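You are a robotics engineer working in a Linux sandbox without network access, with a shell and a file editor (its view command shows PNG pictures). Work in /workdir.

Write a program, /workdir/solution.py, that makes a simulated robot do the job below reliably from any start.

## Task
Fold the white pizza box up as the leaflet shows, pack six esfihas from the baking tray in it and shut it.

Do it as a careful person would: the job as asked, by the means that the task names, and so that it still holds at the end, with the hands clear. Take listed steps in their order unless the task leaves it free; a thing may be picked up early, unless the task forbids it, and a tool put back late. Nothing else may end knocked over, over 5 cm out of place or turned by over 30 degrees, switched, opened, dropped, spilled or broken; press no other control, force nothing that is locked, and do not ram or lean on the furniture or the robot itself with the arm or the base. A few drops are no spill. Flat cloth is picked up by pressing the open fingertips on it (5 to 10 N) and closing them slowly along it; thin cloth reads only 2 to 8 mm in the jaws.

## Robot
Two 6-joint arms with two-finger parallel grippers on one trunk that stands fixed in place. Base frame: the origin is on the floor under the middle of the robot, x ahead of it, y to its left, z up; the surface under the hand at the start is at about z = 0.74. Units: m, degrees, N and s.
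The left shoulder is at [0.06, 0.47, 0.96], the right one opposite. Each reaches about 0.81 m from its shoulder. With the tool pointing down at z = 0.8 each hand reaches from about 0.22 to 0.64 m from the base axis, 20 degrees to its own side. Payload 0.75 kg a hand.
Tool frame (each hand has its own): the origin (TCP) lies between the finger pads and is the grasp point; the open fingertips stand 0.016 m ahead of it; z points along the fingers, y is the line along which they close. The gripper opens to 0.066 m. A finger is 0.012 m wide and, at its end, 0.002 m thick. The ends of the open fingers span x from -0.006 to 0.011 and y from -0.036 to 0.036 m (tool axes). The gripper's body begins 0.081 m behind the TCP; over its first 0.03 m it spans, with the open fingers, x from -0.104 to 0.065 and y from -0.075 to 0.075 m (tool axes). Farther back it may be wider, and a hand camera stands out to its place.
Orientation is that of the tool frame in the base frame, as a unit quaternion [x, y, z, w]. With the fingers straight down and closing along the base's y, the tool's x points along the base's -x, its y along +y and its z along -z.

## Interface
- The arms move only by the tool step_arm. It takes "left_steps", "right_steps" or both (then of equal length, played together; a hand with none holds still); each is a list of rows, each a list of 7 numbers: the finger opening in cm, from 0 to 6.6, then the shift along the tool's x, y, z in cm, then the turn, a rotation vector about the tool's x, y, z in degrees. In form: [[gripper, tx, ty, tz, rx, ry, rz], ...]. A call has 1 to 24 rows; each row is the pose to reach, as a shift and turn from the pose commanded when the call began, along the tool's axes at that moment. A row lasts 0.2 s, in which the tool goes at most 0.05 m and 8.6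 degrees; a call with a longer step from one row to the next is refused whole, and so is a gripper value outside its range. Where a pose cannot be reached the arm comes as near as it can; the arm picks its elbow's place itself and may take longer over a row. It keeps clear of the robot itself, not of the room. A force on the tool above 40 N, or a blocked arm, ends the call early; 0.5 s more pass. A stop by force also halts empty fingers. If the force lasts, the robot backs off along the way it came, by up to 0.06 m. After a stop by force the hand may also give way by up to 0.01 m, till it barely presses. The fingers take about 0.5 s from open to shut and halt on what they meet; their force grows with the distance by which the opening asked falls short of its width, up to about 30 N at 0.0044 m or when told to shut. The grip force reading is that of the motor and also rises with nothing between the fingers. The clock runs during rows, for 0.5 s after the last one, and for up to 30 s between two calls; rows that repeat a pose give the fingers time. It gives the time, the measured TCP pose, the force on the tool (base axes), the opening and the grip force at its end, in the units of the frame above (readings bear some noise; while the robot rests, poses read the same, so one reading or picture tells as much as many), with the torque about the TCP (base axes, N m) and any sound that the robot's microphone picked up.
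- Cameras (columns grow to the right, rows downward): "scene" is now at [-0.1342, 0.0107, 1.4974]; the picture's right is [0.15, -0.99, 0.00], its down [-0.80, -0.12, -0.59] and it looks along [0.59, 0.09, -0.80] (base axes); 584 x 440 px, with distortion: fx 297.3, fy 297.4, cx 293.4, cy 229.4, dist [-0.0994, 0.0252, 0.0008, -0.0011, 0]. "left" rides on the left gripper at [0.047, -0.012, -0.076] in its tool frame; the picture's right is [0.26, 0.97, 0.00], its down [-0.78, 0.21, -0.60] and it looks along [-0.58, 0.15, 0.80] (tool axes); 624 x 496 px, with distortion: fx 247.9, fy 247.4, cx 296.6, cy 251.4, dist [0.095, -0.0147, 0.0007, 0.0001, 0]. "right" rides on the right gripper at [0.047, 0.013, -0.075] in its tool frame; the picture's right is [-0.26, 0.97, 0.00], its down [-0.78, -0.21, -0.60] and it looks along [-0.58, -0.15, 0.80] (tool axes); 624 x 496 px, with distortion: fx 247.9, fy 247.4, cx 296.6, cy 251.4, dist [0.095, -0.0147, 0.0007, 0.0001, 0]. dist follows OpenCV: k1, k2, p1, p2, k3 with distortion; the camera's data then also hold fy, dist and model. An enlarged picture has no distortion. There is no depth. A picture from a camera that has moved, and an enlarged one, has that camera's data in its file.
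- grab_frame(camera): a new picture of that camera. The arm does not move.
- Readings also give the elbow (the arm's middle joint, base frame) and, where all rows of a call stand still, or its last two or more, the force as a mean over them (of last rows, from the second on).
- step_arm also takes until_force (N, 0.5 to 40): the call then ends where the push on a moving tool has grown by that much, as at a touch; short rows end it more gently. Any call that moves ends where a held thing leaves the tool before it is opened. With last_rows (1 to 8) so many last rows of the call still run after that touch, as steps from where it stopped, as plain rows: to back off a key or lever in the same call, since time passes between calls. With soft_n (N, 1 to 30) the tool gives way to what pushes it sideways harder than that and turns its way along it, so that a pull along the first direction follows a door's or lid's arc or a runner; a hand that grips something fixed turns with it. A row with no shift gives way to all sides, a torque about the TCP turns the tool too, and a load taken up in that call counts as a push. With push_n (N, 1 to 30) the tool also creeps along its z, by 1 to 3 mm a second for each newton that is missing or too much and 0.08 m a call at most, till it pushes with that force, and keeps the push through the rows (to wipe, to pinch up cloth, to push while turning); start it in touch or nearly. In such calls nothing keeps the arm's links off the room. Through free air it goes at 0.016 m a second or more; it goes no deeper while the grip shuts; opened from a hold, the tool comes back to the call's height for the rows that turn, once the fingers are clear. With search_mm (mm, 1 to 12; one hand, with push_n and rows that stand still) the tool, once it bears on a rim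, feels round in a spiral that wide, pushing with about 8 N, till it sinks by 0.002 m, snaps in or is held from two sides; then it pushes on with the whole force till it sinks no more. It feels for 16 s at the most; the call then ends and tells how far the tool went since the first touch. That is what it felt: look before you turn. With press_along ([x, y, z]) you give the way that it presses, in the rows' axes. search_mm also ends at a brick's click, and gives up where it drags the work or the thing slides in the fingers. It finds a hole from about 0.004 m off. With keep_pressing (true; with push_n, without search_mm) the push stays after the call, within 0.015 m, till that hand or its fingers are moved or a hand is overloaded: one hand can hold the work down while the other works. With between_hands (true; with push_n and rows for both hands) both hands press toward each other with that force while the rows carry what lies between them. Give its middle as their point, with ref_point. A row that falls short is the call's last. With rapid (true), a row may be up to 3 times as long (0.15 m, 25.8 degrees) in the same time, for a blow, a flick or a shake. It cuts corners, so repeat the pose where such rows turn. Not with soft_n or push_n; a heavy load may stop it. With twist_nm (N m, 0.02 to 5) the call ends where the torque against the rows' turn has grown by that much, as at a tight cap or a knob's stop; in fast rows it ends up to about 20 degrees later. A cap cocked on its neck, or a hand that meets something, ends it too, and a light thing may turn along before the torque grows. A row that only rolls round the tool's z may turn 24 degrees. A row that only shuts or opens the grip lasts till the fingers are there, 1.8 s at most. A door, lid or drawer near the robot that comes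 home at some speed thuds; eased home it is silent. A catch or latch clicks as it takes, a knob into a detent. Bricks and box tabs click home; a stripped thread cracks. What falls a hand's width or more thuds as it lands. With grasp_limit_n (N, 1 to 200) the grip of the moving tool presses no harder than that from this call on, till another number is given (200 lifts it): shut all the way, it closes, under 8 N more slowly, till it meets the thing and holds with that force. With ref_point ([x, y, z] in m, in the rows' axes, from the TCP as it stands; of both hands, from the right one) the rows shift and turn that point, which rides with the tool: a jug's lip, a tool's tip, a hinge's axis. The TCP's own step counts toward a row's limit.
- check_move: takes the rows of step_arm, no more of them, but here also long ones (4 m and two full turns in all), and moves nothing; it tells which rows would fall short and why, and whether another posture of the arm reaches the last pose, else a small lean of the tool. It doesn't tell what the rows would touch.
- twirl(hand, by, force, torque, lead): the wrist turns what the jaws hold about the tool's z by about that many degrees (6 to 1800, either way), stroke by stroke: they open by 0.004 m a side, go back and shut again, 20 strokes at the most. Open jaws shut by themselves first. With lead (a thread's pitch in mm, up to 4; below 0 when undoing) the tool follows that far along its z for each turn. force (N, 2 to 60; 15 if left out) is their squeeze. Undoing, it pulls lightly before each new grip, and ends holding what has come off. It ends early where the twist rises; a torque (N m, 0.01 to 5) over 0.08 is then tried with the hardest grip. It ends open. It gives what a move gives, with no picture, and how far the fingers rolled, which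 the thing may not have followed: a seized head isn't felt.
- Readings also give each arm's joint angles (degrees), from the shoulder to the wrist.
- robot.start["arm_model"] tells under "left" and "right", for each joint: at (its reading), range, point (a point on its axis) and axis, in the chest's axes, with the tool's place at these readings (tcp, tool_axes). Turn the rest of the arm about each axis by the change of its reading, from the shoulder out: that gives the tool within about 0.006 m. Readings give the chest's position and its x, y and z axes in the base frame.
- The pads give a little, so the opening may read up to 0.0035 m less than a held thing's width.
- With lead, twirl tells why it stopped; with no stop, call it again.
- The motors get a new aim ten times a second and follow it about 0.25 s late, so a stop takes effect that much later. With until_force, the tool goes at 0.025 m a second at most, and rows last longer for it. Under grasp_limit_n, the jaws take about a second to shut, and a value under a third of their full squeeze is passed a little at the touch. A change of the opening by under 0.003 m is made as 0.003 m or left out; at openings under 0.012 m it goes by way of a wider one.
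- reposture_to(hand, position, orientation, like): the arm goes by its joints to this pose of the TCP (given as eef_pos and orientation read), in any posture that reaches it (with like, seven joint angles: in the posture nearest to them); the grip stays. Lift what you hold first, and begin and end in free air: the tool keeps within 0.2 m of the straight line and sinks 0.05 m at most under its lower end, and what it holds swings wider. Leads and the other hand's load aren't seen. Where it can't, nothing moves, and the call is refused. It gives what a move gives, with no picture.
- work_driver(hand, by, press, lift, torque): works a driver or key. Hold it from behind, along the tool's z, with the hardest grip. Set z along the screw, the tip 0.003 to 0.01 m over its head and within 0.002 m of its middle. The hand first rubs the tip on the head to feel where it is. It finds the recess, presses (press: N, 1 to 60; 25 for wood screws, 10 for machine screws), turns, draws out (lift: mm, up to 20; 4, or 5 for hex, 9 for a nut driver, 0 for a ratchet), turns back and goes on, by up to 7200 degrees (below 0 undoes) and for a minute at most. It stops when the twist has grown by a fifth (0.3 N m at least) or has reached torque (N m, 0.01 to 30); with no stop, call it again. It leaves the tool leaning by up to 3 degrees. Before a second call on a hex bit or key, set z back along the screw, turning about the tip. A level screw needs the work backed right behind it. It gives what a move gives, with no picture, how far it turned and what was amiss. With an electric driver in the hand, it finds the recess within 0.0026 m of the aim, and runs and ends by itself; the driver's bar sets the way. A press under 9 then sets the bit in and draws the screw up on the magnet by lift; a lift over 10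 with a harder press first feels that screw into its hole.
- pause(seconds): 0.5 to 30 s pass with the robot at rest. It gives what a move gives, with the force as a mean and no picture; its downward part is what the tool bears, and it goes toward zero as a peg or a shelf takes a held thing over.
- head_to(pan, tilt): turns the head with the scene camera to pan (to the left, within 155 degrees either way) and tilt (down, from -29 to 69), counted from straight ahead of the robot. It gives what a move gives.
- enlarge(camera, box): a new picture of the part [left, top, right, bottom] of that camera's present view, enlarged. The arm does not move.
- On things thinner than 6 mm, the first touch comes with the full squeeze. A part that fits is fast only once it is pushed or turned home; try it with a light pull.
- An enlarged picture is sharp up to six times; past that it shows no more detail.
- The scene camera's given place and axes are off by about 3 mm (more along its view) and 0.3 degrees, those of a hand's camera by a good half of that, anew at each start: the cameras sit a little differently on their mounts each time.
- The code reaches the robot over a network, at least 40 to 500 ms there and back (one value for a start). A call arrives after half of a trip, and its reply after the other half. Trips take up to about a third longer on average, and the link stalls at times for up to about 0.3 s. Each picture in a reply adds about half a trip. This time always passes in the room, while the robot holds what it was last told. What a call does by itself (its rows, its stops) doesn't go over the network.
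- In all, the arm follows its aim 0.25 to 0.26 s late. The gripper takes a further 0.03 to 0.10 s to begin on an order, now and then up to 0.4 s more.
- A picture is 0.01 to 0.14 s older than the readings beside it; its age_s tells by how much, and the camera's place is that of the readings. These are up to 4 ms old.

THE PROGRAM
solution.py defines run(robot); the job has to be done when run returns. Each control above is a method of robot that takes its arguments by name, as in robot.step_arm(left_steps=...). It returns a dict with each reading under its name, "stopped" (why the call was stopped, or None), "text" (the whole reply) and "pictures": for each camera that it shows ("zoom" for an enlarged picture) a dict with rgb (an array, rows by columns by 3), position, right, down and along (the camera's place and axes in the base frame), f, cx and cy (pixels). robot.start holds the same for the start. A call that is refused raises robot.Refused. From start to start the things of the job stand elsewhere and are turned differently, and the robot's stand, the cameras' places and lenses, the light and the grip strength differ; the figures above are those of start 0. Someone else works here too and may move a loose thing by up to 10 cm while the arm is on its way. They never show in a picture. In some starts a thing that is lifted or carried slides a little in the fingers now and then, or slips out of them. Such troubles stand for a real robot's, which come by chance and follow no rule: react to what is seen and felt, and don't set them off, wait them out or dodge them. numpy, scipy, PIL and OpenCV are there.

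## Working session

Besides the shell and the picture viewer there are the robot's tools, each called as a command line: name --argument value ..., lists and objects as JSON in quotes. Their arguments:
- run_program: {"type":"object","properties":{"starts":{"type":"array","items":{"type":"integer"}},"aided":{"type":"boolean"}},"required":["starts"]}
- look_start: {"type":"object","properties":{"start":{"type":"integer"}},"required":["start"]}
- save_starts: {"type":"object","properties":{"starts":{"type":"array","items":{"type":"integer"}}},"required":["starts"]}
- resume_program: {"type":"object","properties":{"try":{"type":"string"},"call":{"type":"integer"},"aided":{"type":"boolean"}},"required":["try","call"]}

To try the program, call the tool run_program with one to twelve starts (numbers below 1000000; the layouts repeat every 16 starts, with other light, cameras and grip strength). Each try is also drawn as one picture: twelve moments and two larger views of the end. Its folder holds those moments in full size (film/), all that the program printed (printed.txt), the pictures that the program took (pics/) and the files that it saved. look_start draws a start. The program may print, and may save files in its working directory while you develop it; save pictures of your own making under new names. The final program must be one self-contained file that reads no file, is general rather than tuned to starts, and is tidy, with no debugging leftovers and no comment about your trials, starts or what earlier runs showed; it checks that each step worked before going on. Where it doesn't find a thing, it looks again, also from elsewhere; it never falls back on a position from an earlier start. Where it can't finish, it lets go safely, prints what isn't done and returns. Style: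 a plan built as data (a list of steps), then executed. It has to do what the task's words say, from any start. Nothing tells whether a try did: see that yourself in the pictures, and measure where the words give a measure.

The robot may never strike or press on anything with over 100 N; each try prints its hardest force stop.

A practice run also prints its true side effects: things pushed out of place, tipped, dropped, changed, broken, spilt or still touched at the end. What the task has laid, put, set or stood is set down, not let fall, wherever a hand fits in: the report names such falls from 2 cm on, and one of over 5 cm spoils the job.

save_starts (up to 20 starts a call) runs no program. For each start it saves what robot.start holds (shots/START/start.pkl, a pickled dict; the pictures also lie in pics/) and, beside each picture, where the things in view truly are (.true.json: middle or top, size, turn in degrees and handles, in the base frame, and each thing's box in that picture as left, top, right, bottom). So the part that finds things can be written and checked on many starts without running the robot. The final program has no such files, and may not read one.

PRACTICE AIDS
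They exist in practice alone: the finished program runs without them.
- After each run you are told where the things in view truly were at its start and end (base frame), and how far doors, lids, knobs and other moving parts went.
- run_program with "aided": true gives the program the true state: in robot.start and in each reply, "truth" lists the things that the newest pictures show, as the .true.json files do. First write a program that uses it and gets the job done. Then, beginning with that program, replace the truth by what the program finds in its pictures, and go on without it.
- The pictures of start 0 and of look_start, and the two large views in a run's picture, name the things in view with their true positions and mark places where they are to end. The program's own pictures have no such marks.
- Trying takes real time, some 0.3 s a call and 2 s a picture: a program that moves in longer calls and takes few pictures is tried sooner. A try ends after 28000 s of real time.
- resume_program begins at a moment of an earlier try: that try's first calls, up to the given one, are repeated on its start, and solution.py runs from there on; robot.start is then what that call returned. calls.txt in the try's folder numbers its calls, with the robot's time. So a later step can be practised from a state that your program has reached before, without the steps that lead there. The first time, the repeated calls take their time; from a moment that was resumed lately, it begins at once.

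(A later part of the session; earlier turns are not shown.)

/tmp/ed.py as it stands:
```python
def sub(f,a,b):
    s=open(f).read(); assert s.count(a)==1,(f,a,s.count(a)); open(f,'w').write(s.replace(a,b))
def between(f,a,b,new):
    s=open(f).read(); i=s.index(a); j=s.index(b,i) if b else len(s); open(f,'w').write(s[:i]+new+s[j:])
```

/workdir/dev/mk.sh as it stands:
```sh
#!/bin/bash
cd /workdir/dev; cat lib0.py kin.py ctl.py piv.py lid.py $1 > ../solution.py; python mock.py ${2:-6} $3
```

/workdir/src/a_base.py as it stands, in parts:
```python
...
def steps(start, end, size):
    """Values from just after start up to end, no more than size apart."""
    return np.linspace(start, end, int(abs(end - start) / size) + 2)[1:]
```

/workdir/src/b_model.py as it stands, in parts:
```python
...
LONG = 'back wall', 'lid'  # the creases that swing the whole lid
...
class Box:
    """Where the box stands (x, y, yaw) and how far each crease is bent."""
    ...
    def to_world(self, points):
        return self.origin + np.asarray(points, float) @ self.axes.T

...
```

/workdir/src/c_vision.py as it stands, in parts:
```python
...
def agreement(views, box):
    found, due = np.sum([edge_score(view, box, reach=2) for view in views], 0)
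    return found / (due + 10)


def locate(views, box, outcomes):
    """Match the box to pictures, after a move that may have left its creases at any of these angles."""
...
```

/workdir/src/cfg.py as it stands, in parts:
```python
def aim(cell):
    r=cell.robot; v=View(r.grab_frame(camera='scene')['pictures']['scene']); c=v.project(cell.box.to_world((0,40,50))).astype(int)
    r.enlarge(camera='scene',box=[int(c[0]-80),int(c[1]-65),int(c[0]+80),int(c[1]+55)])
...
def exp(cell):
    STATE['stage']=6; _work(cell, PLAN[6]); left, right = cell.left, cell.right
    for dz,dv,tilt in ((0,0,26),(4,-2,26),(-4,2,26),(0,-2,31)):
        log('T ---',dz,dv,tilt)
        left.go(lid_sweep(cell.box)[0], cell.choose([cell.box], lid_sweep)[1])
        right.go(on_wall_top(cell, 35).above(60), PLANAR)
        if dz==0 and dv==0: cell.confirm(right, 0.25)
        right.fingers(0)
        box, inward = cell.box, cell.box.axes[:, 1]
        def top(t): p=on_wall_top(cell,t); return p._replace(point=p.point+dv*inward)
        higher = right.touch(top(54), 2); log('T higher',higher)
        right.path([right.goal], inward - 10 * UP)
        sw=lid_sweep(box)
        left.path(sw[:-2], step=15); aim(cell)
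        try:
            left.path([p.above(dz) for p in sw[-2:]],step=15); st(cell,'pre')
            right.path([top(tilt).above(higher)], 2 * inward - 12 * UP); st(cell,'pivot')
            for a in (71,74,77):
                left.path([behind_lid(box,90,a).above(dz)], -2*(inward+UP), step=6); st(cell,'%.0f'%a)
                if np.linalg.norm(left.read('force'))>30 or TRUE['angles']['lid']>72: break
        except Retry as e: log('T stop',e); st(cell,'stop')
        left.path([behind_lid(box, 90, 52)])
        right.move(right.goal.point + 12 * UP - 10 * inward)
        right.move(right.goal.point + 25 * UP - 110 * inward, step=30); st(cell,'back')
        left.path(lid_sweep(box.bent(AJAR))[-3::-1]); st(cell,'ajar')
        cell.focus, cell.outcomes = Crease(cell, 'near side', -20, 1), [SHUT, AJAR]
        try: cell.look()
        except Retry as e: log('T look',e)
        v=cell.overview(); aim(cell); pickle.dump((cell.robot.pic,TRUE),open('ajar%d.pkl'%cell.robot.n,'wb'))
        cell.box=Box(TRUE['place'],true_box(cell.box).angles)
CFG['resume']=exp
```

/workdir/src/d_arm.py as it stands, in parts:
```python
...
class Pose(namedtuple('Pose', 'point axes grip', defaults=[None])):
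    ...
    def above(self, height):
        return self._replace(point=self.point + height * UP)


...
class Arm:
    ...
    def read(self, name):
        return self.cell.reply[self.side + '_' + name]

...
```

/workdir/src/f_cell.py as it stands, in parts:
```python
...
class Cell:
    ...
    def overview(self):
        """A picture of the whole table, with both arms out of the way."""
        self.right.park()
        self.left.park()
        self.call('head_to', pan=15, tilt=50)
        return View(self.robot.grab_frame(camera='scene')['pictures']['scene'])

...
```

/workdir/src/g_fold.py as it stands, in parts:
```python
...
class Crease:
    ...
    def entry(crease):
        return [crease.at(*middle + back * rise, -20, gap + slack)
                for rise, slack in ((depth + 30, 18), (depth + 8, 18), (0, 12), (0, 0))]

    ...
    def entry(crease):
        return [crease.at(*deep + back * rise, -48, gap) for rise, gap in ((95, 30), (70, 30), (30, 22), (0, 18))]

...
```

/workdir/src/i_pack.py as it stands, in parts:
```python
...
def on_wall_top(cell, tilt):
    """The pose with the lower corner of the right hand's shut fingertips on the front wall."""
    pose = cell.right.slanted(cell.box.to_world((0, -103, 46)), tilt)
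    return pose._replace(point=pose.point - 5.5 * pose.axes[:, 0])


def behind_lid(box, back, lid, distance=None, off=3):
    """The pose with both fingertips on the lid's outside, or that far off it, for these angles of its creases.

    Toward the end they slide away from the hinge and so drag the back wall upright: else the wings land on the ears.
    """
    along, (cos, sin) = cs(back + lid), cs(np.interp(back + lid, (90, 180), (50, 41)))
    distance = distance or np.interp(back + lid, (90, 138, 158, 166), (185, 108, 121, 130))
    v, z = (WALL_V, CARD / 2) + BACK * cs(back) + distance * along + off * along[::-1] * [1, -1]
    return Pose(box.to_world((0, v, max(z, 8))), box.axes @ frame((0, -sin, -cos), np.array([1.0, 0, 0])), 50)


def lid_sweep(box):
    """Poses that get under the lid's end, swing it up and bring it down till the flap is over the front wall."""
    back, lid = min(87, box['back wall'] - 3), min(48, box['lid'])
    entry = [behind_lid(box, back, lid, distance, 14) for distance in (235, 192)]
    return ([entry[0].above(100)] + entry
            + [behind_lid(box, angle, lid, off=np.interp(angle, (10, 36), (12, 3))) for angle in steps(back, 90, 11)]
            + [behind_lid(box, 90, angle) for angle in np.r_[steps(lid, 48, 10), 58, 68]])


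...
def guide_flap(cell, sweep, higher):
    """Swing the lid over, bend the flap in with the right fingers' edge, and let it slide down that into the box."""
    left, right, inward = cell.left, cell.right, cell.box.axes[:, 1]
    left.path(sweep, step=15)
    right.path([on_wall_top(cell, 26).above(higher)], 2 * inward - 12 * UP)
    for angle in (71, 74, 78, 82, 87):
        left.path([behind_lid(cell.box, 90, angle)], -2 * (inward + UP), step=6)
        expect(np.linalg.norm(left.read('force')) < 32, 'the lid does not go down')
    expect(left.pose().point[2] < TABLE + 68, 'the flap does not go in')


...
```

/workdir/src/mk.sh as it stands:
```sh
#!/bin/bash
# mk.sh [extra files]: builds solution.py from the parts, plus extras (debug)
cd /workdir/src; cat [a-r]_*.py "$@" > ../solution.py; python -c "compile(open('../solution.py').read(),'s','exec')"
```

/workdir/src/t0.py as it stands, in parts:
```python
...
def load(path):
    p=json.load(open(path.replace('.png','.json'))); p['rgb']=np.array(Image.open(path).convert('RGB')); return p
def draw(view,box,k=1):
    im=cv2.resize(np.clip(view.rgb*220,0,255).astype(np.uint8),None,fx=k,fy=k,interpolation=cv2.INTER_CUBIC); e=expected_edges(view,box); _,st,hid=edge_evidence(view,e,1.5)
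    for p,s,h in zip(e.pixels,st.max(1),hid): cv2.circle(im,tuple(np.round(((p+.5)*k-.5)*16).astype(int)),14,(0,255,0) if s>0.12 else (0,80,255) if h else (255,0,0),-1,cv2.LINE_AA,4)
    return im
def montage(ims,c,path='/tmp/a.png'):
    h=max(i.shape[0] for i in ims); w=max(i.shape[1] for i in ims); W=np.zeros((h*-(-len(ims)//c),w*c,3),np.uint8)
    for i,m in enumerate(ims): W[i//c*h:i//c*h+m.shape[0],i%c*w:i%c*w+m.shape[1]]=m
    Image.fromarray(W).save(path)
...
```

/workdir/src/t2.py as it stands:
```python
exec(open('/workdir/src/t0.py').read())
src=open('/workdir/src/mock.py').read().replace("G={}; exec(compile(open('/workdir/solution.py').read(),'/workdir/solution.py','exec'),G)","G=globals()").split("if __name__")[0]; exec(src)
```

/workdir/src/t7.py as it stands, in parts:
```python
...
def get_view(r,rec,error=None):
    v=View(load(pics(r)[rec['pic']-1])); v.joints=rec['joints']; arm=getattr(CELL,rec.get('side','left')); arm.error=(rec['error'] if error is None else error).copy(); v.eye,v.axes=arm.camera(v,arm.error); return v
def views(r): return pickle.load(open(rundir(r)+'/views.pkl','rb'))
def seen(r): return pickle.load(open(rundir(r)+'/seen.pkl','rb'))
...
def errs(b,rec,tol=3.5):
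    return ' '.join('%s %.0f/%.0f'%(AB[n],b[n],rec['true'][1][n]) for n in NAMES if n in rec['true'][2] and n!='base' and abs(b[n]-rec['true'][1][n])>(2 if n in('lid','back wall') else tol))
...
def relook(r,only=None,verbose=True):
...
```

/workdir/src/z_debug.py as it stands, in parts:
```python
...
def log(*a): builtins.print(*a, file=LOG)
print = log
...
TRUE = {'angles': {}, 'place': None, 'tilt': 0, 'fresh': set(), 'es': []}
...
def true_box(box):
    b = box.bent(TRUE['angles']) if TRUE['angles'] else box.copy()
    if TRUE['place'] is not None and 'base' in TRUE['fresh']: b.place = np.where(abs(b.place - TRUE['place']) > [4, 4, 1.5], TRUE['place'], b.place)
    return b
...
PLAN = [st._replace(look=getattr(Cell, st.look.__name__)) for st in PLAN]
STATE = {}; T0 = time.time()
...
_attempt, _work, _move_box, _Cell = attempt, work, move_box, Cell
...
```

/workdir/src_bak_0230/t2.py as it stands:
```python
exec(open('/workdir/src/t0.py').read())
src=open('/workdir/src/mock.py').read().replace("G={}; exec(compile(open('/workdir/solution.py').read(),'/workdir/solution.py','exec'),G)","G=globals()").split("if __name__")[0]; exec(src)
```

resume_program --try "094_start1" --call 702 --aided true

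```text
start 1: the program ran to its end; ended at 1776 s after 343 calls; force stops 1, the hardest at 49 N; side effects: esfiha box roll is still touched; esfiha box lid is still touched; picture: runs/102_start1/film.png
truly, at the start (base frame, m): white pizza box middle [0.351, 0.308, 0.741], turned -6.0 degrees; esfiha middle [0.427, -0.12, 0.753], turned 131.0 degrees; white pizza box inside top [0.351, 0.31, 0.743], turned -6.0 degrees; esfiha middle [0.467, -0.049, 0.753], turned 81.0 degrees; esfiha middle [0.324, 0.031, 0.753], turned -119.0 degrees; esfiha middle [0.356, -0.08, 0.753], turned 31.0 degrees; esfiha middle [0.284, -0.04, 0.753], turned -69.0 degrees; esfiha middle [0.396, -0.009, 0.753], turned -19.0 degrees; white pizza box right side middle [0.474, 0.296, 0.741], turned to 0.0 degrees (shut 90.0, open 0.0); white pizza box right front ear middle [0.46, 0.166, 0.741], turned to 0.0 degrees (shut 90.0, open 0.0); white pizza box front wall middle [0.338, 0.181, 0.741], turned to -0.0 degrees (shut 90.0, open 0.0); white pizza box wall top middle [0.336, 0.156, 0.741], turned to 0.0 degrees (shut 90.0, open 0.0); white pizza box right back ear middle [0.486, 0.423, 0.741], turned to 0.0 degrees (shut 90.0, open 0.0); leaflet middle [0.682, 0.249, 0.873], turned -84.0 degrees; white pizza box inner wall middle [0.333, 0.132, 0.741], turned to 0.0 degrees (shut 90.0, open 0.0); white pizza box back wall middle [0.364, 0.436, 0.741], turned to -0.0 degrees (shut 90.0, open 0.0)
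truly, at the end (base frame, m): white pizza box middle [0.352, 0.239, 0.741], turned -10.0 degrees; esfiha middle [0.393, 0.298, 0.752], turned -151.0 degrees; white pizza box inside top [0.352, 0.24, 0.743], turned -10.0 degrees; esfiha middle [0.316, 0.31, 0.752], turned -55.0 degrees; esfiha middle [0.394, 0.238, 0.752], turned -101.0 degrees; esfiha middle [0.321, 0.25, 0.752], turned 42.0 degrees; esfiha middle [0.37, 0.18, 0.752], turned 2.0 degrees; esfiha middle [0.298, 0.185, 0.752], turned 116.0 degrees; white pizza box wall top middle [0.334, 0.137, 0.784], turned to 93.8 degrees (shut 90.0, open 0.0); white pizza box front wall middle [0.333, 0.134, 0.763], turned to 90.5 degrees (shut 90.0, open 0.0); white pizza box lid middle [0.361, 0.294, 0.859], turned to 61.2 degrees (shut 90.0, open 0.0); white pizza box inner wall middle [0.335, 0.141, 0.763], turned to 85.2 degrees (shut 90.0, open 0.0); white pizza box lid flap middle [0.347, 0.212, 0.933], turned to 59.3 degrees (shut 90.0, open 0.0); white pizza box left front ear middle [0.261, 0.15, 0.762], turned to 89.9 degrees (shut 90.0, open 0.0); white pizza box right lid wing middle [0.455, 0.262, 0.85], turned to 88.4 degrees (shut 90.0, open 0.0); white pizza box left lid wing middle [0.263, 0.296, 0.85], turned to 89.7 degrees (shut 90.0, open 0.0)
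truly, parts that move: white pizza box right side turns from 90 (shut) to 0 (open) degrees: 0 at the start, 0 to 91.4 on the way, 91.2 at the end; white pizza box right front ear turns from 90 (shut) to 0 (open) degrees: 0 at the start, 0 to 89.6 on the way, 89.6 at the end; white pizza box front wall turns from 90 (shut) to 0 (open) degrees: -0 at the start, -0 to 90.6 on the way, 90.5 at the end; white pizza box wall top turns from 90 (shut) to 0 (open) degrees: 0 at the start, 0 to 95 on the way, 93.8 at the end; white pizza box right back ear turns from 90 (shut) to 0 (open) degrees: 0 at the start, 0 to 87.8 on the way, 87.8 at the end; white pizza box inner wall turns from 90 (shut) to 0 (open) degrees: 0 at the start, 0 to 87.6 on the way, 85.2 at the end; white pizza box back wall turns from 90 (shut) to 0 (open) degrees: -0 at the start, -0 to 89.4 on the way, 51.6 at the end; white pizza box lid flap turns from 90 (shut) to 0 (open) degrees: 55.2 at the start, 55.2 to 108.8 on the way, 59.3 at the end
Retry('stopped in row 24 (left hand): the force on the tool passed its limit at 49 N (the readings are from after the stop); the commanded pose is now calls 341 real 474 f=59 nW=90 l=62 fW=88 nbe=88 bw=52 fbe=88 wt=94 fw=91 iw=85 nfe=90 fs=91 ns=91 ffe=90
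```

```bash
cd /workdir; grep -v "^   [0-9]" runs/102_start1/log.txt | sed -n '/^T ---/,$p' | cut -c1-170
```

```text
T --- 0 0 26
 confirm right True 224 pic 43 t 1567 place 342 222 -10 d -3.3 -0.4 -0.3  
T higher -3.8075495045388834
T pre bw 9 l 68 f 55 L -5 94 F -5 3 2 R -100 48 F -0 1 15 box 345 223 -10 stale
T pivot bw 9 l 67 f 95 L -4 96 F -6 5 6 R -99 46 F -2 -8 16 box 345 223 -10 stale
T 71 bw 9 l 71 f 100 L -10 89 F -3 6 5 R -99 46 F -2 -7 14 box 345 223 -10 stale
T 74 bw 9 l 74 f 102 L -13 84 F -4 7 7 R -98 46 F -3 -7 15 box 345 222 -10 stale
T back bw 81 l 65 f 56 L 16 115 F 3 -0 -3 R -223 81 F 2 8 -3 box 347 228 -10 
T ajar bw 81 l 44 f 56 L 128 368 F -0 0 -4 R -224 81 F 1 6 -3 box 347 228 -10 stale
 LOOK 254 pic 47 t 1620 place 345 227 -10 d -2.2 -0.8 0.0 bw=50 l=44 f=56 
T --- 4 -2 26
T higher -3.2042936845489294
T pre bw 50 l 67 f 56 L -5 99 F -4 1 3 R -101 48 F 0 -2 13 box 348 229 -10 stale
T pivot bw 50 l 71 f 84 L -2 100 F -6 5 6 R -100 46 F -3 -7 14 box 348 229 -10 stale
T 71 bw 50 l 71 f 96 L -10 93 F -3 5 6 R -99 46 F -3 -6 15 box 348 229 -10 stale
T 74 bw 50 l 72 f 99 L -14 89 F -8 8 9 R -100 46 F -2 -5 15 box 348 229 -10 stale
T 77 bw 50 l 75 f 101 L -19 82 F -3 5 4 R -100 46 F -2 -4 15 box 348 229 -10 stale
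T back bw 81 l 65 f 56 L 13 116 F 3 -1 -3 R -229 83 F 3 8 -2 box 351 236 -9 
T ajar bw 81 l 47 f 56 L 125 368 F 1 -1 -4 R -230 83 F 2 7 -3 box 351 236 -9 stale
 LOOK 291 pic 54 t 1683 place 348 237 -9 d -2.8 1.7 -0.2 bw=55 l=44 f=55 BAD l 44/47
T --- -4 2 26
T higher -4.078900756186272
T pre bw 89 l 70 f 56 L 1 91 F -10 6 8 R -94 44 F -1 -3 13 box 352 232 -9 
T pivot bw 86 l 73 f 103 L 5 91 F -6 4 6 R -93 40 F -2 -9 14 box 353 229 -9 
T 71 bw 88 l 73 f 109 L 1 87 F -6 9 10 R -93 40 F -3 -9 13 box 353 229 -9 
T back bw 80 l 64 f 59 L 22 116 F 1 -1 -4 R -215 81 F 3 8 -2 box 354 235 -9 
T ajar bw 80 l 47 f 59 L 134 368 F -1 -0 -3 R -216 81 F 3 6 -2 box 354 235 -9 stale
 LOOK 325 pic 61 t 1742 place 351 236 -9 d -2.6 1.3 -0.4 bw=55 l=44 f=58 BAD l 44/47
T --- 0 -2 31
T higher -3.614383648373064
Traceback (most recent call last):
  File "solution.py", line 2043, in run
    if robot.start['clock'] > 0: resume(spy)
                                 ~~~~~~^^^^^
  File "solution.py", line 2034, in resume
    if 'resume' in CFG: return CFG['resume'](cell)
                               ~~~~~~~~~~~~~^^^^^^
  File "<string>", line 20, in exp
  File "solution.py", line 690, in path
    self.send(aims, grips, **options)
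    ~~~~~~~~~^^^^^^^^^^^^^^^^^^^^^^^^
  File "solution.py", line 663, in send
    raise Retry(stop)
<run_path>.Retry: stopped in row 24 (left hand): the force on the tool passed its limit at 49 N (the readings are from after the stop); the commanded pose is now the meas
```

```bash
cd /workdir; tail -32 runs/102_start1/log.txt | head -22 | cut -c1-190; grep -n "^   2[2-4][0-9] " runs/102_start1/log.txt | cut -c1-150 | sed -n 3,22p
```

```text
   314 exp r @ -1 -215 81 e 0 1 -0 F 4 7 -2 g 0.0 24N  box 354 235 -9  
T back bw 80 l 64 f 59 L 22 116 F 1 -1 -4 R -215 81 F 3 8 -2 box 354 235 -9 
   315 exp l @ -4 134 289 e -1 -1 -79 F 0 0 -3 g 50.0 0N l=47 box 354 235 -9  
   316 exp l @ -4 134 368 e -1 -1 -1 F -1 0 -3 g 50.0 0N ns=91 box 354 235 -9  
T ajar bw 80 l 47 f 59 L 134 368 F -1 -0 -3 R -216 81 F 3 6 -2 box 354 235 -9 stale
   317 fingers r @ -1 -216 82 e 0 -0 0 F 4 8 -2 g 65.7 0N  box 354 235 -9  
   319 reposture_to  nbe=88 bw=52
   320 fingers l @ -4 134 370 e -1 -1 2 F 3 2 -0 g 65.9 0N  box 354 235 -9  
 LOOK 325 pic 61 t 1742 place 351 236 -9 d -2.6 1.3 -0.4 bw=55 l=44 f=58 BAD l 44/47
T --- 0 -2 31
   336 fingers r @ 1 -98 116 e 0 0 7 F -3 -10 0 g 0.0 24N  box 354 235 -9  
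   337 touch r @ 2 -102 60 e 1 0 1 F 0 2 2 g 0.0 24N  box 354 235 -9  
   338 settle r @ 1 -102 59 e -0 -0 1 F 1 2 2 g 0.0 24N  box 354 235 -9  
   339 touch r @ -1 -105 48 e -1 0 1 F -5 -9 7 g 0.0 24N  box 355 238 -9  
T higher -3.614383648373064
   340 exp r @ -1 -105 48 e -1 0 1 F -1 0 14 g 0.0 24N  box 355 238 -9  
   341 exp l @ -1 38 147 e 2 10 27 F -2 1 1 g 50.2 1N l=62 wt=94 fw=91 iw=85 box 357 235 -10  ['stopped in row 24 (left hand): the force on the tool passed its limit at 49 N (the readings ar
Traceback (most recent call last):
  File "solution.py", line 2043, in run
    if robot.start['clock'] > 0: resume(spy)
                                 ~~~~~~^^^^^
  File "solution.py", line 2034, in resume
173:   227 settle r @ -3 -102 58 e 0 -1 -1 F -0 2 3 g 0.0 26N  box 345 223 -10  
174:   228 settle r @ -2 -102 57 e 1 -1 -1 F -4 -7 3 g 0.0 26N  box 345 223 -10  
175:   229 settle r @ -3 -102 58 e 0 -1 -1 F 0 -0 -4 g 0.0 26N  box 345 223 -10  
176:   230 touch r @ -2 -101 48 e 1 0 1 F -3 -6 7 g 0.0 26N  box 345 223 -10  
178:   231 exp r @ -5 -100 48 e -2 1 1 F 2 1 15 g 0.0 25N  box 345 223 -10  
179:   232 exp l @ -3 285 141 e 0 257 22 F 5 4 -4 g 50.0 0N l=8 box 345 223 -10  
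180:   233 exp l @ -4 31 141 e -1 4 22 F 0 2 4 g 50.0 0N l=39 box 345 223 -10  
181:   234 exp l @ -4 27 121 e -1 -0 2 F 1 1 4 g 50.0 0N l=47 box 345 223 -10  
182:   237 exp l @ -3 -5 94 e 0 1 1 F -4 4 2 g 50.0 0N l=68 box 345 223 -10  
184:   238 exp r @ -7 -99 46 e -5 0 2 F -3 -8 16 g 0.0 26N f=95 box 345 223 -10  
186:   239 exp l @ -2 -10 89 e 1 1 1 F -2 6 5 g 50.0 0N f=100 l=71 box 345 223 -10  
188:   240 exp l @ -2 -13 84 e 1 3 1 F -3 7 7 g 50.0 0N f=102 l=74 box 345 222 -10  
190:   241 exp l @ -4 22 115 e -1 1 -1 F 3 -1 -4 g 50.0 0N f=96 l=79 box 345 222 -10  
191:   242 exp r @ -2 -114 57 e 2 0 1 F 6 13 -3 g 0.0 26N f=56 l=65 box 347 228 -10  
192:   243 exp r @ -2 -223 81 e 2 2 -1 F 3 8 -3 g 0.0 26N bw=81 box 347 228 -10  
194:   244 exp l @ -5 128 291 e -1 0 -77 F -0 -0 -4 g 50.0 0N l=44 box 347 228 -10  
195:   245 exp l @ -5 128 368 e -1 -0 -1 F 0 0 -4 g 50.0 0N  box 347 228 -10  
197:   246 fingers r @ -3 -224 81 e 1 0 -0 F 4 8 -4 g 65.7 0N  box 347 228 -10  
198:   248 reposture_to  nbe=86 bw=50 fbe=87
199:   249 fingers l @ -5 128 370 e -2 0 2 F -2 0 -3 g 65.9 0N  box 347 228 -10  
```

```bash
cd /workdir/src; python - <<'EOF'
exec(open('/tmp/ed.py').read())
sub('i_pack.py',"cell.box.to_world((0, -103, 46))","cell.box.to_world((0, -105, 43))")
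sub('i_pack.py',"(90, 138, 158, 166), (185, 108, 121, 130)","(90, 122, 158, 166), (185, 55, 92, 101)")
sub('i_pack.py',"""    return ([entry[0].above(100)] + entry
            + [behind_lid(box, angle, lid, off=np.interp(angle, (10, 36), (12, 3))) for angle in steps(back, 90, 11)]
            + [behind_lid(box, 90, angle) for angle in np.r_[steps(lid, 48, 10), 58, 68]])""",
"""    return ([entry[0].above(100)] + entry
            + [behind_lid(box, angle, lid, off=np.interp(angle, (10, 36), (12, 3))) for angle in steps(back, 90, 11)]
            + [behind_lid(box, 90, angle) for angle in steps(lid, 68, 9)])""")
sub('i_pack.py',"TABLE + 68","TABLE + 62")
s=open('cfg.py').read()
s=s.replace("((0,0,26),(4,-2,26),(-4,2,26),(0,-2,31))","((0,0,26),(3,-2,26),(-3,1,26))").replace("        cell.box=Box(TRUE['place'],true_box(cell.box).angles)\n","    STATE['stage']=7; log('T final',_work(cell,PLAN[7])); cell.overview(); aim(cell); pickle.dump((cell.robot.pic,TRUE),open('shut%d.pkl'%cell.robot.n,'wb'))\n").replace("if dz==0 and dv==0: cell.confirm","cell.confirm").replace("(0,40,50)","(0,60,50)")
open('cfg.py','w').write(s)
EOF
./mk.sh z_debug.py
```

```text
(no output)
```

resume_program --try "094_start1" --call 702 --aided true

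```text
start 1: the program ran to its end; ended at 2099 s after 508 calls; force stops 4, the hardest at 50 N; side effects: none; picture: runs/103_start1/film.png
truly, at the start (base frame, m): white pizza box middle [0.351, 0.308, 0.741], turned -6.0 degrees; esfiha middle [0.427, -0.12, 0.753], turned 131.0 degrees; white pizza box inside top [0.351, 0.31, 0.743], turned -6.0 degrees; esfiha middle [0.467, -0.049, 0.753], turned 81.0 degrees; esfiha middle [0.324, 0.031, 0.753], turned -119.0 degrees; esfiha middle [0.356, -0.08, 0.753], turned 31.0 degrees; esfiha middle [0.284, -0.04, 0.753], turned -69.0 degrees; esfiha middle [0.396, -0.009, 0.753], turned -19.0 degrees; white pizza box right side middle [0.474, 0.296, 0.741], turned to 0.0 degrees (shut 90.0, open 0.0); white pizza box right front ear middle [0.46, 0.166, 0.741], turned to 0.0 degrees (shut 90.0, open 0.0); white pizza box front wall middle [0.338, 0.181, 0.741], turned to -0.0 degrees (shut 90.0, open 0.0); white pizza box wall top middle [0.336, 0.156, 0.741], turned to 0.0 degrees (shut 90.0, open 0.0); white pizza box right back ear middle [0.486, 0.423, 0.741], turned to 0.0 degrees (shut 90.0, open 0.0); leaflet middle [0.682, 0.249, 0.873], turned -84.0 degrees; white pizza box inner wall middle [0.333, 0.132, 0.741], turned to 0.0 degrees (shut 90.0, open 0.0); white pizza box back wall middle [0.364, 0.436, 0.741], turned to -0.0 degrees (shut 90.0, open 0.0)
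truly, at the end (base frame, m): white pizza box middle [0.376, 0.126, 0.741], turned -12.0 degrees; esfiha middle [0.422, 0.186, 0.752], turned -154.0 degrees; white pizza box inside top [0.377, 0.128, 0.743], turned -12.0 degrees; esfiha middle [0.347, 0.199, 0.752], turned -56.0 degrees; esfiha middle [0.422, 0.12, 0.752], turned -106.0 degrees; esfiha middle [0.346, 0.141, 0.752], turned 39.0 degrees; esfiha middle [0.395, 0.067, 0.752], turned -1.0 degrees; esfiha middle [0.318, 0.08, 0.752], turned 114.0 degrees; white pizza box lid flap middle [0.394, 0.206, 0.98], turned to 56.1 degrees (shut 90.0, open 0.0); white pizza box left lid wing middle [0.302, 0.244, 0.874], turned to 87.5 degrees (shut 90.0, open 0.0); white pizza box lid middle [0.402, 0.24, 0.874], turned to 51.8 degrees (shut 90.0, open 0.0)
truly, parts that move: white pizza box right side turns from 90 (shut) to 0 (open) degrees: 0 at the start, 0 to 91.4 on the way, 89.4 at the end; white pizza box right front ear turns from 90 (shut) to 0 (open) degrees: 0 at the start, 0 to 89.6 on the way, 89.5 at the end; white pizza box front wall turns from 90 (shut) to 0 (open) degrees: -0 at the start, -0 to 90.6 on the way, 89.3 at the end; white pizza box wall top turns from 90 (shut) to 0 (open) degrees: 0 at the start, 0 to 92.2 on the way, 92 at the end; white pizza box right back ear turns from 90 (shut) to 0 (open) degrees: 0 at the start, 0 to 103.9 on the way, 86.1 at the end; white pizza box inner wall turns from 90 (shut) to 0 (open) degrees: 0 at the start, 0 to 88.8 on the way, 87.1 at the end; white pizza box back wall turns from 90 (shut) to 0 (open) degrees: -0 at the start, -0 to 90.6 on the way, 48.6 at the end; white pizza box lid flap turns from 90 (shut) to 0 (open) degrees: 55.2 at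 the start, 55.1 to 96.4 on the way, 56.1 at the end
done calls 506 real 791 f=56 nW=88 l=52 fW=88 nbe=86 bw=49 fbe=86 wt=92 fw=89 iw=87 nfe=90 fs=89 ns=89 ffe=90
```

```bash
cd /workdir; grep -v "^   [0-9]" runs/103_start1/log.txt | sed -n '/^T ---/,$p' | cut -c1-170;  sed -n '/^STEP shut/,$p' runs/103_start1/log.txt | cut -c1-150 | head -40
```

```text
T --- 0 0 26
 confirm right True 207 pic 39 t 1545 place 339 223 -10 d -1.9 0.0 -0.6  
T higher -0.43763975633555674
T pre bw 91 l 68 f 55 L 25 82 F -4 3 3 R -106 46 F 0 2 8 box 341 222 -10 
T pivot bw 91 l 66 f 87 L 25 84 F -6 6 8 R -103 45 F -1 -12 17 box 341 222 -10 
T 71 bw 91 l 71 f 92 L 20 80 F -6 7 6 R -103 45 F -1 -11 17 box 341 222 -10 
T 74 bw 91 l 72 f 93 L 18 77 F -4 11 13 R -103 45 F -2 -10 18 box 341 222 -10 
T back bw 81 l 64 f 56 L 47 95 F 0 -1 -3 R -221 81 F 2 8 -3 box 342 225 -10 
T ajar bw 81 l 43 f 56 L 132 368 F -0 1 -3 R -223 81 F 2 6 -3 box 342 225 -10 stale
 LOOK 235 pic 43 t 1597 place 339 223 -10 d -3.5 -1.2 -0.5 bw=47 l=46 f=54 BAD fw 95/89 l 46/43
T --- 3 -2 26
 confirm right True 246 pic 47 t 1616 place 338 224 -10 d -3.6 -0.3 -0.5  BAD fw 95/89
T higher -1.883198448568237
T pre bw 91 l 65 f 56 L 27 86 F -5 1 2 R -114 17 F 2 -0 2 box 343 219 -10 
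T pivot bw 90 l 66 f 56 L 25 86 F -5 1 3 R -116 13 F -4 -14 2 box 343 221 -10 
T 71 bw 91 l 70 f 56 L 19 82 F -1 4 6 R -116 12 F -4 -13 1 box 343 221 -10 
T 74 bw 91 l 70 f 57 L 17 81 F -7 8 11 R -117 9 F -1 -11 -1 box 346 219 -10 
T 77 bw 91 l 72 f 56 L 16 79 F -4 12 18 R -120 4 F -1 -8 -3 box 346 219 -10 
T back bw 82 l 64 f 56 L 45 94 F 0 -0 -3 R -225 80 F 2 8 -2 box 349 227 -10 
T ajar bw 82 l 43 f 56 L 130 367 F 0 0 -4 R -227 80 F 2 7 -2 box 349 227 -10 stale
 LOOK 276 pic 51 t 1664 place 346 225 -10 d -3.3 -1.3 -0.2 bw=49 l=44 f=55 BAD fw 95/89
T --- -3 1 26
 confirm right True 287 pic 55 t 1683 place 345 226 -10 d -3.7 -0.4 -0.3  BAD fw 95/89
T higher -0.2860152414375534
T pre bw 91 l 71 f 55 L 21 79 F -5 3 4 R -106 46 F 0 3 8 box 349 228 -10 
T pivot bw 91 l 70 f 82 L 19 81 F -5 4 6 R -108 43 F -4 -16 17 box 350 231 -10 stale
T 71 bw 91 l 73 f 85 L 13 77 F -4 7 8 R -108 43 F -4 -16 20 box 350 231 -10 stale
T back bw 81 l 65 f 56 L 43 96 F 2 0 -2 R -224 82 F 3 8 -2 box 351 232 -10 
T ajar bw 81 l 45 f 56 L 127 368 F -1 -0 -4 R -226 83 F 2 6 -3 box 351 232 -10 stale
 LOOK 312 pic 59 t 1726 place 348 231 -10 d -2.8 -0.5 -0.6 bw=52 l=45 f=55 BAD fw 93/89
STEP shut_lid call 318 real 429
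 confirm right True 323 pic 63 t 1744 place 348 231 -10 d -3.5 -0.2 -0.6  BAD fw 93/89
again: stopped in row 3 (left hand): the force on the tool passed its limit at 41 N (the readings are from after the stop); the commanded pose is now the measured one
 LOOK 348 pic 65 t 1790 place 353 229 -10 d -3.0 0.0 -0.3 bw=53 l=44 f=55 BAD fw 93/89
STEP shut_lid call 348 real 482
 confirm right True 354 pic 66 t 1803 place 352 228 -10 d -3.7 -0.4 -0.4  BAD fw 93/89
again: stopped in row 3 (left hand): the force on the tool passed its limit at 40 N (the readings are from after the stop); the commanded pose is now the measured one
 LOOK 383 pic 68 t 1853 place 354 230 -10 d -2.4 -1.5 0.0 bw=83 l=87 f=73 BAD f 73/86 wt 88/92 fw 96/89 l 87/84
STEP shut_lid call 383 real 537
 confirm right True 388 pic 69 t 1865 place 355 232 -10 d -0.7 0.1 -0.1  BAD wt 88/92 l 87/84
again: stopped in row 3 (left hand): the force on the tool passed its limit at 44 N (the readings are from after the stop); the commanded pose is now the measured one
 LOOK 414 pic 71 t 1911 place 357 247 -9 d -3.2 3.6 -0.5 bw=88 l=91 f=48 BAD f 48/56 wt 88/92 l 91/53
STEP shut_lid call 414 real 600
 MOVE
 confirm left False 417 pic 72 t 1924 place 357 247 -9 d -2.2 -2.4 -2.5  BAD bw 88/39 wt 88/92
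 LOOK 421 pic 73 t 1929 place 355 250 -7 d -3.8 0.8 -0.6  BAD wt 88/92 l 53/49
again: the box has moved
 LOOK 423 pic 74 t 1930 place 355 251 -7 d -3.9 1.7 -0.5  BAD wt 88/92 fs 87/90 l 53/49
STEP shut_lid call 423 real 615
 MOVE
 confirm left True 426 pic 75 t 1937 place 355 251 -7 d -4.1 1.8 -0.7  BAD wt 88/92 fs 87/90
 hover fs 102 0 +1 +1 426 pic 75 t 1937 place 355 251 -7 d -4.1 1.8 -0.7  BAD wt 88/92 fs 87/90
 LOOK 435 pic 76 t 1951 place 348 219 -10 d -3.4 1.9 -0.0  BAD wt 88/92 l 53/49
STEP shut_lid call 435 real 634
 confirm right True 440 pic 77 t 1958 place 348 218 -10 d -3.0 0.8 0.2  BAD wt 88/92
again: stopped in row 6 (left hand): the force on the tool passed its limit at 50 N (the readings are from after the stop); the commanded pose is now the measured one
 LOOK 460 pic 79 t 1996 place 348 183 -12 d -1.9 3.1 -0.0 bw=56 l=48 f=51 BAD bw 56/51 f 51/56 wt 88/92 l 48/52
STEP shut_lid call 460 real 686
 MOVE
 confirm left True 463 pic 80 t 2014 place 348 182 -12 d -2.3 2.9 -0.1  BAD bw 56/36 wt 88/92
 hover fs 102 0 +1 +1 463 pic 80 t 2014 place 348 182 -12 d -2.3 2.9 -0.1  BAD wt 88/92
 LOOK 472 pic 81 t 2028 place 388 199 -15 d -2.7 0.3 0.2  BAD ns 85/89 f 51/56 wt 88/92
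STEP shut_lid call 472 real 714
 confirm right True 477 pic 82 t 2035 place 389 198 -14 d -1.7 -0.1 0.3  BAD ns 85/89 f 51/56 wt 88/92
again: the lid does not go down
 LOOK 501 pic 84 t 2081 place 386 151 -12 d 3.7 28.0 -0.7 bw=90 l=10 f=90 BAD bw 90/49 f 90/56 l 10/52
T final False
STEP shut_lid call 318 real 429
 confirm right True 323 pic 63 t 1744 place 348 231 -10 d -3.5 -0.2 -0.6  BAD fw 93/89
   324 fingers r @ -2 -100 115 e 0 2 9 F -3 -4 2 g 0.0 26N  box 351 232 -10  
   325 touch r @ -4 -103 56 e -1 -0 0 F 1 2 2 g 0.0 26N  box 351 232 -10  
   326 touch r @ -6 -102 49 e -1 3 5 F -2 -6 8 g 0.0 26N  box 352 234 -10  
   327 shut_lid r @ -7 -111 41 e -2 -6 -6 F -1 3 2 g 0.0 26N  box 352 234 -10  
   328 guide_flap l @ -3 75 96 e 1 53 14 F 5 4 1 g 50.2 0N nW=89 l=60 bw=72 box 352 232 -10  
   329 guide_flap l @ -6 22 83 e -2 0 0 F 0 0 2 g 50.0 0N l=68 bw=91 box 352 232 -10  
   330 guide_flap r @ -12 -116 16 e -8 -15 -30 F -6 -13 2 g 0.0 26N  box 352 232 -10  
   331 guide_flap l @ -5 19 80 e -1 0 1 F -5 8 10 g 50.0 0N l=70 box 352 230 -11  
   332 guide_flap l @ -5 18 79 e 2 3 4 F -5 11 14 g 50.0 0N  box 354 228 -11  
   333 guide_flap l @ -5 18 77 e 3 6 8 F -3 16 24 g 50.3 2N l=72 box 355 227 -10  
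   334 guide_flap l @ -5 18 77 e 3 7 15 F -1 2 1 g 50.0 0N  box 355 227 -10  ['stopped in row 3 (left hand): the force on the tool passed its limit at
again: stopped in row 3 (left hand): the force on the tool passed its limit at 41 N (the readings are from after the stop); the commanded pose is now 
   335 shut_lid l @ -6 53 95 e 2 0 1 F 1 -1 -4 g 50.0 0N l=68 bw=83 box 355 227 -10  
   336 shut_lid r @ -4 -116 46 e 5 -8 -11 F 6 14 -4 g 0.0 26N l=64 bw=80 box 356 229 -10  
   337 shut_lid r @ -4 -225 76 e 6 -6 -7 F 4 8 -3 g 0.0 26N nbe=89 fbe=89 box 356 229 -10  
   338 shut_lid l @ -9 135 267 e -1 -0 -101 F 0 0 -4 g 50.0 0N l=45 box 356 229 -10  
   339 shut_lid l @ -9 135 367 e -2 -1 -1 F -0 1 -4 g 50.0 0N  box 356 229 -10  
   340 fingers r @ -3 -227 76 e 7 -8 -6 F 3 5 -2 g 65.7 0N  box 356 229 -10  
   342 reposture_to  nbe=86 bw=51 fbe=87
   343 fingers l @ -10 134 369 e -2 -1 1 F -2 -0 -3 g 65.9 0N  box 356 229 -10  
 LOOK 348 pic 65 t 1790 place 353 229 -10 d -3.0 0.0 -0.3 bw=53 l=44 f=55 BAD fw 93/89
STEP shut_lid call 348 real 482
 confirm right True 354 pic 66 t 1803 place 352 228 -10 d -3.7 -0.4 -0.4  BAD fw 93/89
   355 fingers r @ -1 -101 114 e 1 1 8 F -4 -9 1 g 0.0 25N  box 356 229 -10  
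   356 touch r @ -3 -102 56 e 0 1 1 F 0 1 3 g 0.0 24N  box 356 229 -10  
   357 settle r @ -4 -104 54 e -1 -1 -1 F 4 9 -5 g 0.0 24N  box 356 229 -10  
   358 settle r @ -3 -103 56 e 1 -0 0 F 0 -1 -4 g 0.0 25N  box 356 229 -10  
   359 settle r @ -3 -103 56 e 0 0 0 F -3 -8 3 g 0.0 25N  box 356 229 -10  
   360 touch r @ -4 -100 48 e -1 3 5 F -3 -6 7 g 0.0 25N  box 356 229 -10  
   361 shut_lid r @ -5 -105 47 e -2 -2 -0 F 3 7 6 g 0.0 24N  box 356 229 -10  
   362 guide_flap l @ -4 75 95 e -0 54 13 F 4 1 -4 g 50.0 0N l=60 bw=72 box 356 229 -10  
   363 guide_flap l @ -5 22 81 e -2 1 -1 F -1 2 3 g 50.0 0N l=69 bw=91 box 356 229 -10  
   364 guide_flap r @ -0 -104 45 e 3 -3 0 F -4 -10 16 g 0.0 25N f=88 fw=90 iw=89 box 356 229 -10  
   365 guide_flap l @ -3 18 79 e 0 2 0 F -4 5 6 g 50.0 0N f=92 l=71 box 356 229 -10  
   366 guide_flap l @ -3 15 78 e 1 4 3 F -5 12 15 g 50.2 0N  box 356 229 -10  
   367 guide_flap l @ -2 10 70 e 2 2 1 F -3 8 8 g 50.2 0N f=96 l=78 box 356 229 -10  
   368 guide_flap l @ -4 1 68 e -1 -3 6 F -3 8 18 g 50.0 0N f=93 l=80 box 356 231 -10  
   369 guide_flap l @ -4 1 69 e -1 -2 15 F -2 2 2 g 50.3 2N iw=87 box 356 231 -10  ['stopped in row 3 (left hand): the force on the tool passed its li
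```

```bash
cd /workdir/src; cat t7.py t0.py; python - <<'EOF'
import pickle
S=pickle.load(open('/workdir/runs/103_start1/seen.pkl','rb'))
for s in S:
    if s['tag']=='LOOK' and s['outcomes']: print(s['n'],s['pic'],s['outcomes'][:1],[round(s['true'][1][k]) for k in ('back wall','lid','flap')], 'back wall' in s['true'][2])
EOF
```

```text
exec(open('/workdir/src/t2.py').read())
def rundir(r): return sorted(glob.glob('/workdir/runs/%s*'%r))[0]
def pics(r): return [f for f in sorted(glob.glob(rundir(r)+'/pics/*.png'),key=lambda f:int(f.split('/')[-1].split('_')[0])) if '/000_' not in f][(1 if open(rundir(r)+'/log.txt').read(7)=='RESUMED' else 0):]
CELL=Cell(Robot(0))
def get_view(r,rec,error=None):
    v=View(load(pics(r)[rec['pic']-1])); v.joints=rec['joints']; arm=getattr(CELL,rec.get('side','left')); arm.error=(rec['error'] if error is None else error).copy(); v.eye,v.axes=arm.camera(v,arm.error); return v
def views(r): return pickle.load(open(rundir(r)+'/views.pkl','rb'))
def seen(r): return pickle.load(open(rundir(r)+'/seen.pkl','rb'))
AB = {n: ''.join(w[0] for w in n.split()) for n in NAMES}; AB.update({'far wing': 'fW', 'near wing': 'nW'})
def tbox(rec):
    b=Box(rec['est'][0],rec['est'][1]).bent(rec['true'][1]); b.place=rec['true'][0].copy(); return b
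def errs(b,rec,tol=3.5):
    return ' '.join('%s %.0f/%.0f'%(AB[n],b[n],rec['true'][1][n]) for n in NAMES if n in rec['true'][2] and n!='base' and abs(b[n]-rec['true'][1][n])>(2 if n in('lid','back wall') else tol))
def show(items,path='/tmp/a.png',c=4,truth=True):
    ims=[]
    for r,pic in items:
        rec=[x for x in seen(r) if x['pic']==pic][-1]; v=get_view(r,rec); b=Box(*rec['est']); t=refine([v],tbox(rec),np.full(len(NAMES),.01),(5,3,2))
        for box,tag in ((b,'est'),(t,'true'))[:1+truth]:
            im=draw(v,box); cv2.putText(im,'%s %d %s %.2f %s'%(r[4:],pic,tag,agreement([v],box),errs(box,rec)),(5,18),0,.55,(255,255,0),2); ims.append(im)
    montage(ims,c,path)
def relook(r,only=None,verbose=True):
    V={x['pic']:x for x in views(r)}; out=[]; last=0
    for rec in seen(r):
        ps=[p for p in range(rec['pic']-1,rec['pic']+1) if p>last and p in V][-(2 if rec['expected'] else 1):]; last=rec['pic']
        if rec['tag']!='LOOK' or only and rec['pic'] not in only: continue
        vs=[get_view(r,V[p]) for p in ps]; t=time.time(); b=locate(vs,Box(*rec['prior']),rec['expected'] and rec['worked'],rec['expected'])
        e=errs(b,rec) if b else 'NONE'
        if verbose and (e or only): print(r,ps,rec['worked'],'%.1fs'%(time.time()-t),b and '%.2f'%agreement(vs,b),b and b.place-rec['true'][0],e)
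        out.append((rec,b,vs))
    return out
import sys,glob,json,time,pickle
for f in sorted(glob.glob('/workdir/src/[a-r]_*.py')): exec(compile(open(f).read(),f,'exec'))
from PIL import Image
np.set_printoptions(suppress=True,precision=1,linewidth=200)
def load(path):
    p=json.load(open(path.replace('.png','.json'))); p['rgb']=np.array(Image.open(path).convert('RGB')); return p
def draw(view,box,k=1):
    im=cv2.resize(np.clip(view.rgb*220,0,255).astype(np.uint8),None,fx=k,fy=k,interpolation=cv2.INTER_CUBIC); e=expected_edges(view,box); _,st,hid=edge_evidence(view,e,1.5)
    for p,s,h in zip(e.pixels,st.max(1),hid): cv2.circle(im,tuple(np.round(((p+.5)*k-.5)*16).astype(int)),14,(0,255,0) if s>0.12 else (0,80,255) if h else (255,0,0),-1,cv2.LINE_AA,4)
    return im
def montage(ims,c,path='/tmp/a.png'):
    h=max(i.shape[0] for i in ims); w=max(i.shape[1] for i in ims); W=np.zeros((h*-(-len(ims)//c),w*c,3),np.uint8)
    for i,m in enumerate(ims): W[i//c*h:i//c*h+m.shape[0],i%c*w:i%c*w+m.shape[1]]=m
    Image.fromarray(W).save(path)
def truth0(n): return json.load(open('/workdir/shots/%d/pics/000_scene.true.json'%n))
235 43 [{'back wall': 87, 'lid': 93, 'flap': 86}] [50, 43, 56] False
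276 51 [{'back wall': 87, 'lid': 93, 'flap': 86}] [51, 43, 56] False
312 59 [{'back wall': 87, 'lid': 93, 'flap': 86}] [51, 45, 56] False
348 65 [{'back wall': 87, 'lid': 93, 'flap': 86}] [51, 45, 56] False
383 68 [{'back wall': 87, 'lid': 93, 'flap': 86}] [86, 84, 86] False
414 71 [{'back wall': 87, 'lid': 93, 'flap': 86}] [54, 53, 56] False
460 79 [{'back wall': 87, 'lid': 93, 'flap': 86}] [51, 52, 56] True
501 84 [{'back wall': 87, 'lid': 93, 'flap': 86}] [49, 52, 56] True
```

```bash
cd /workdir/src; python - <<'EOF'
exec(open('/tmp/ed.py').read())
between('t7.py','def relook(',None,'''def relook(r,only=None,verbose=True):
    V={x['pic']:x for x in views(r)}; out=[]; last=0
    for rec in seen(r):
        ps=[p for p in range(rec['pic']-1,rec['pic']+1) if p>last and p in V][-(2 if rec['outcomes'] else 1):]; last=rec['pic']
        if rec['tag']!='LOOK' or not ps or only and rec['pic'] not in only: continue
        vs=[get_view(r,V[p]) for p in ps]; t=time.time(); b=locate(vs,Box(*rec['prior']),rec['outcomes'])
        e=errs(b,rec) if b else 'NONE'
        if verbose and (e or only): print(r,ps,list(rec['outcomes'][:1] and rec['outcomes'][0])[:1],'%.1fs'%(time.time()-t),b and '%.2f'%agreement(vs,b),b and b.place-rec['true'][0],b and [round(b[n]) for n in LONG],e)
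        out.append((rec,b,vs))
    return out
''')
EOF
python - <<'EOF'
exec(open('/workdir/src/t7.py').read())
out=relook('103',[43,68,71,84])
ims=[]
for rec,b,vs in out:
    for v in vs: ims.append(cv2.resize(draw(v,b),None,fx=.7,fy=.7,interpolation=cv2.INTER_AREA))
montage(ims,4)
EOF
```

```text
103 [42, 43] ['back wall'] 5.2s 0.82 [-3.5 -1.2 -0.5] [47, 46] fw 95/89 l 46/43
103 [67, 68] ['back wall'] 5.9s 0.89 [-2.4 -1.5  0. ] [83, 87] fw 96/89 wt 88/92 l 87/84 f 73/86
103 [70, 71] ['back wall'] 5.4s 0.67 [-3.2  3.6 -0.5] [88, 91] wt 88/92 l 91/53 f 48/56
103 [83, 84] ['back wall'] 11.5s 0.63 [ 3.7 28.  -0.7] [90, 10] bw 90/49 l 10/52 f 90/56
```

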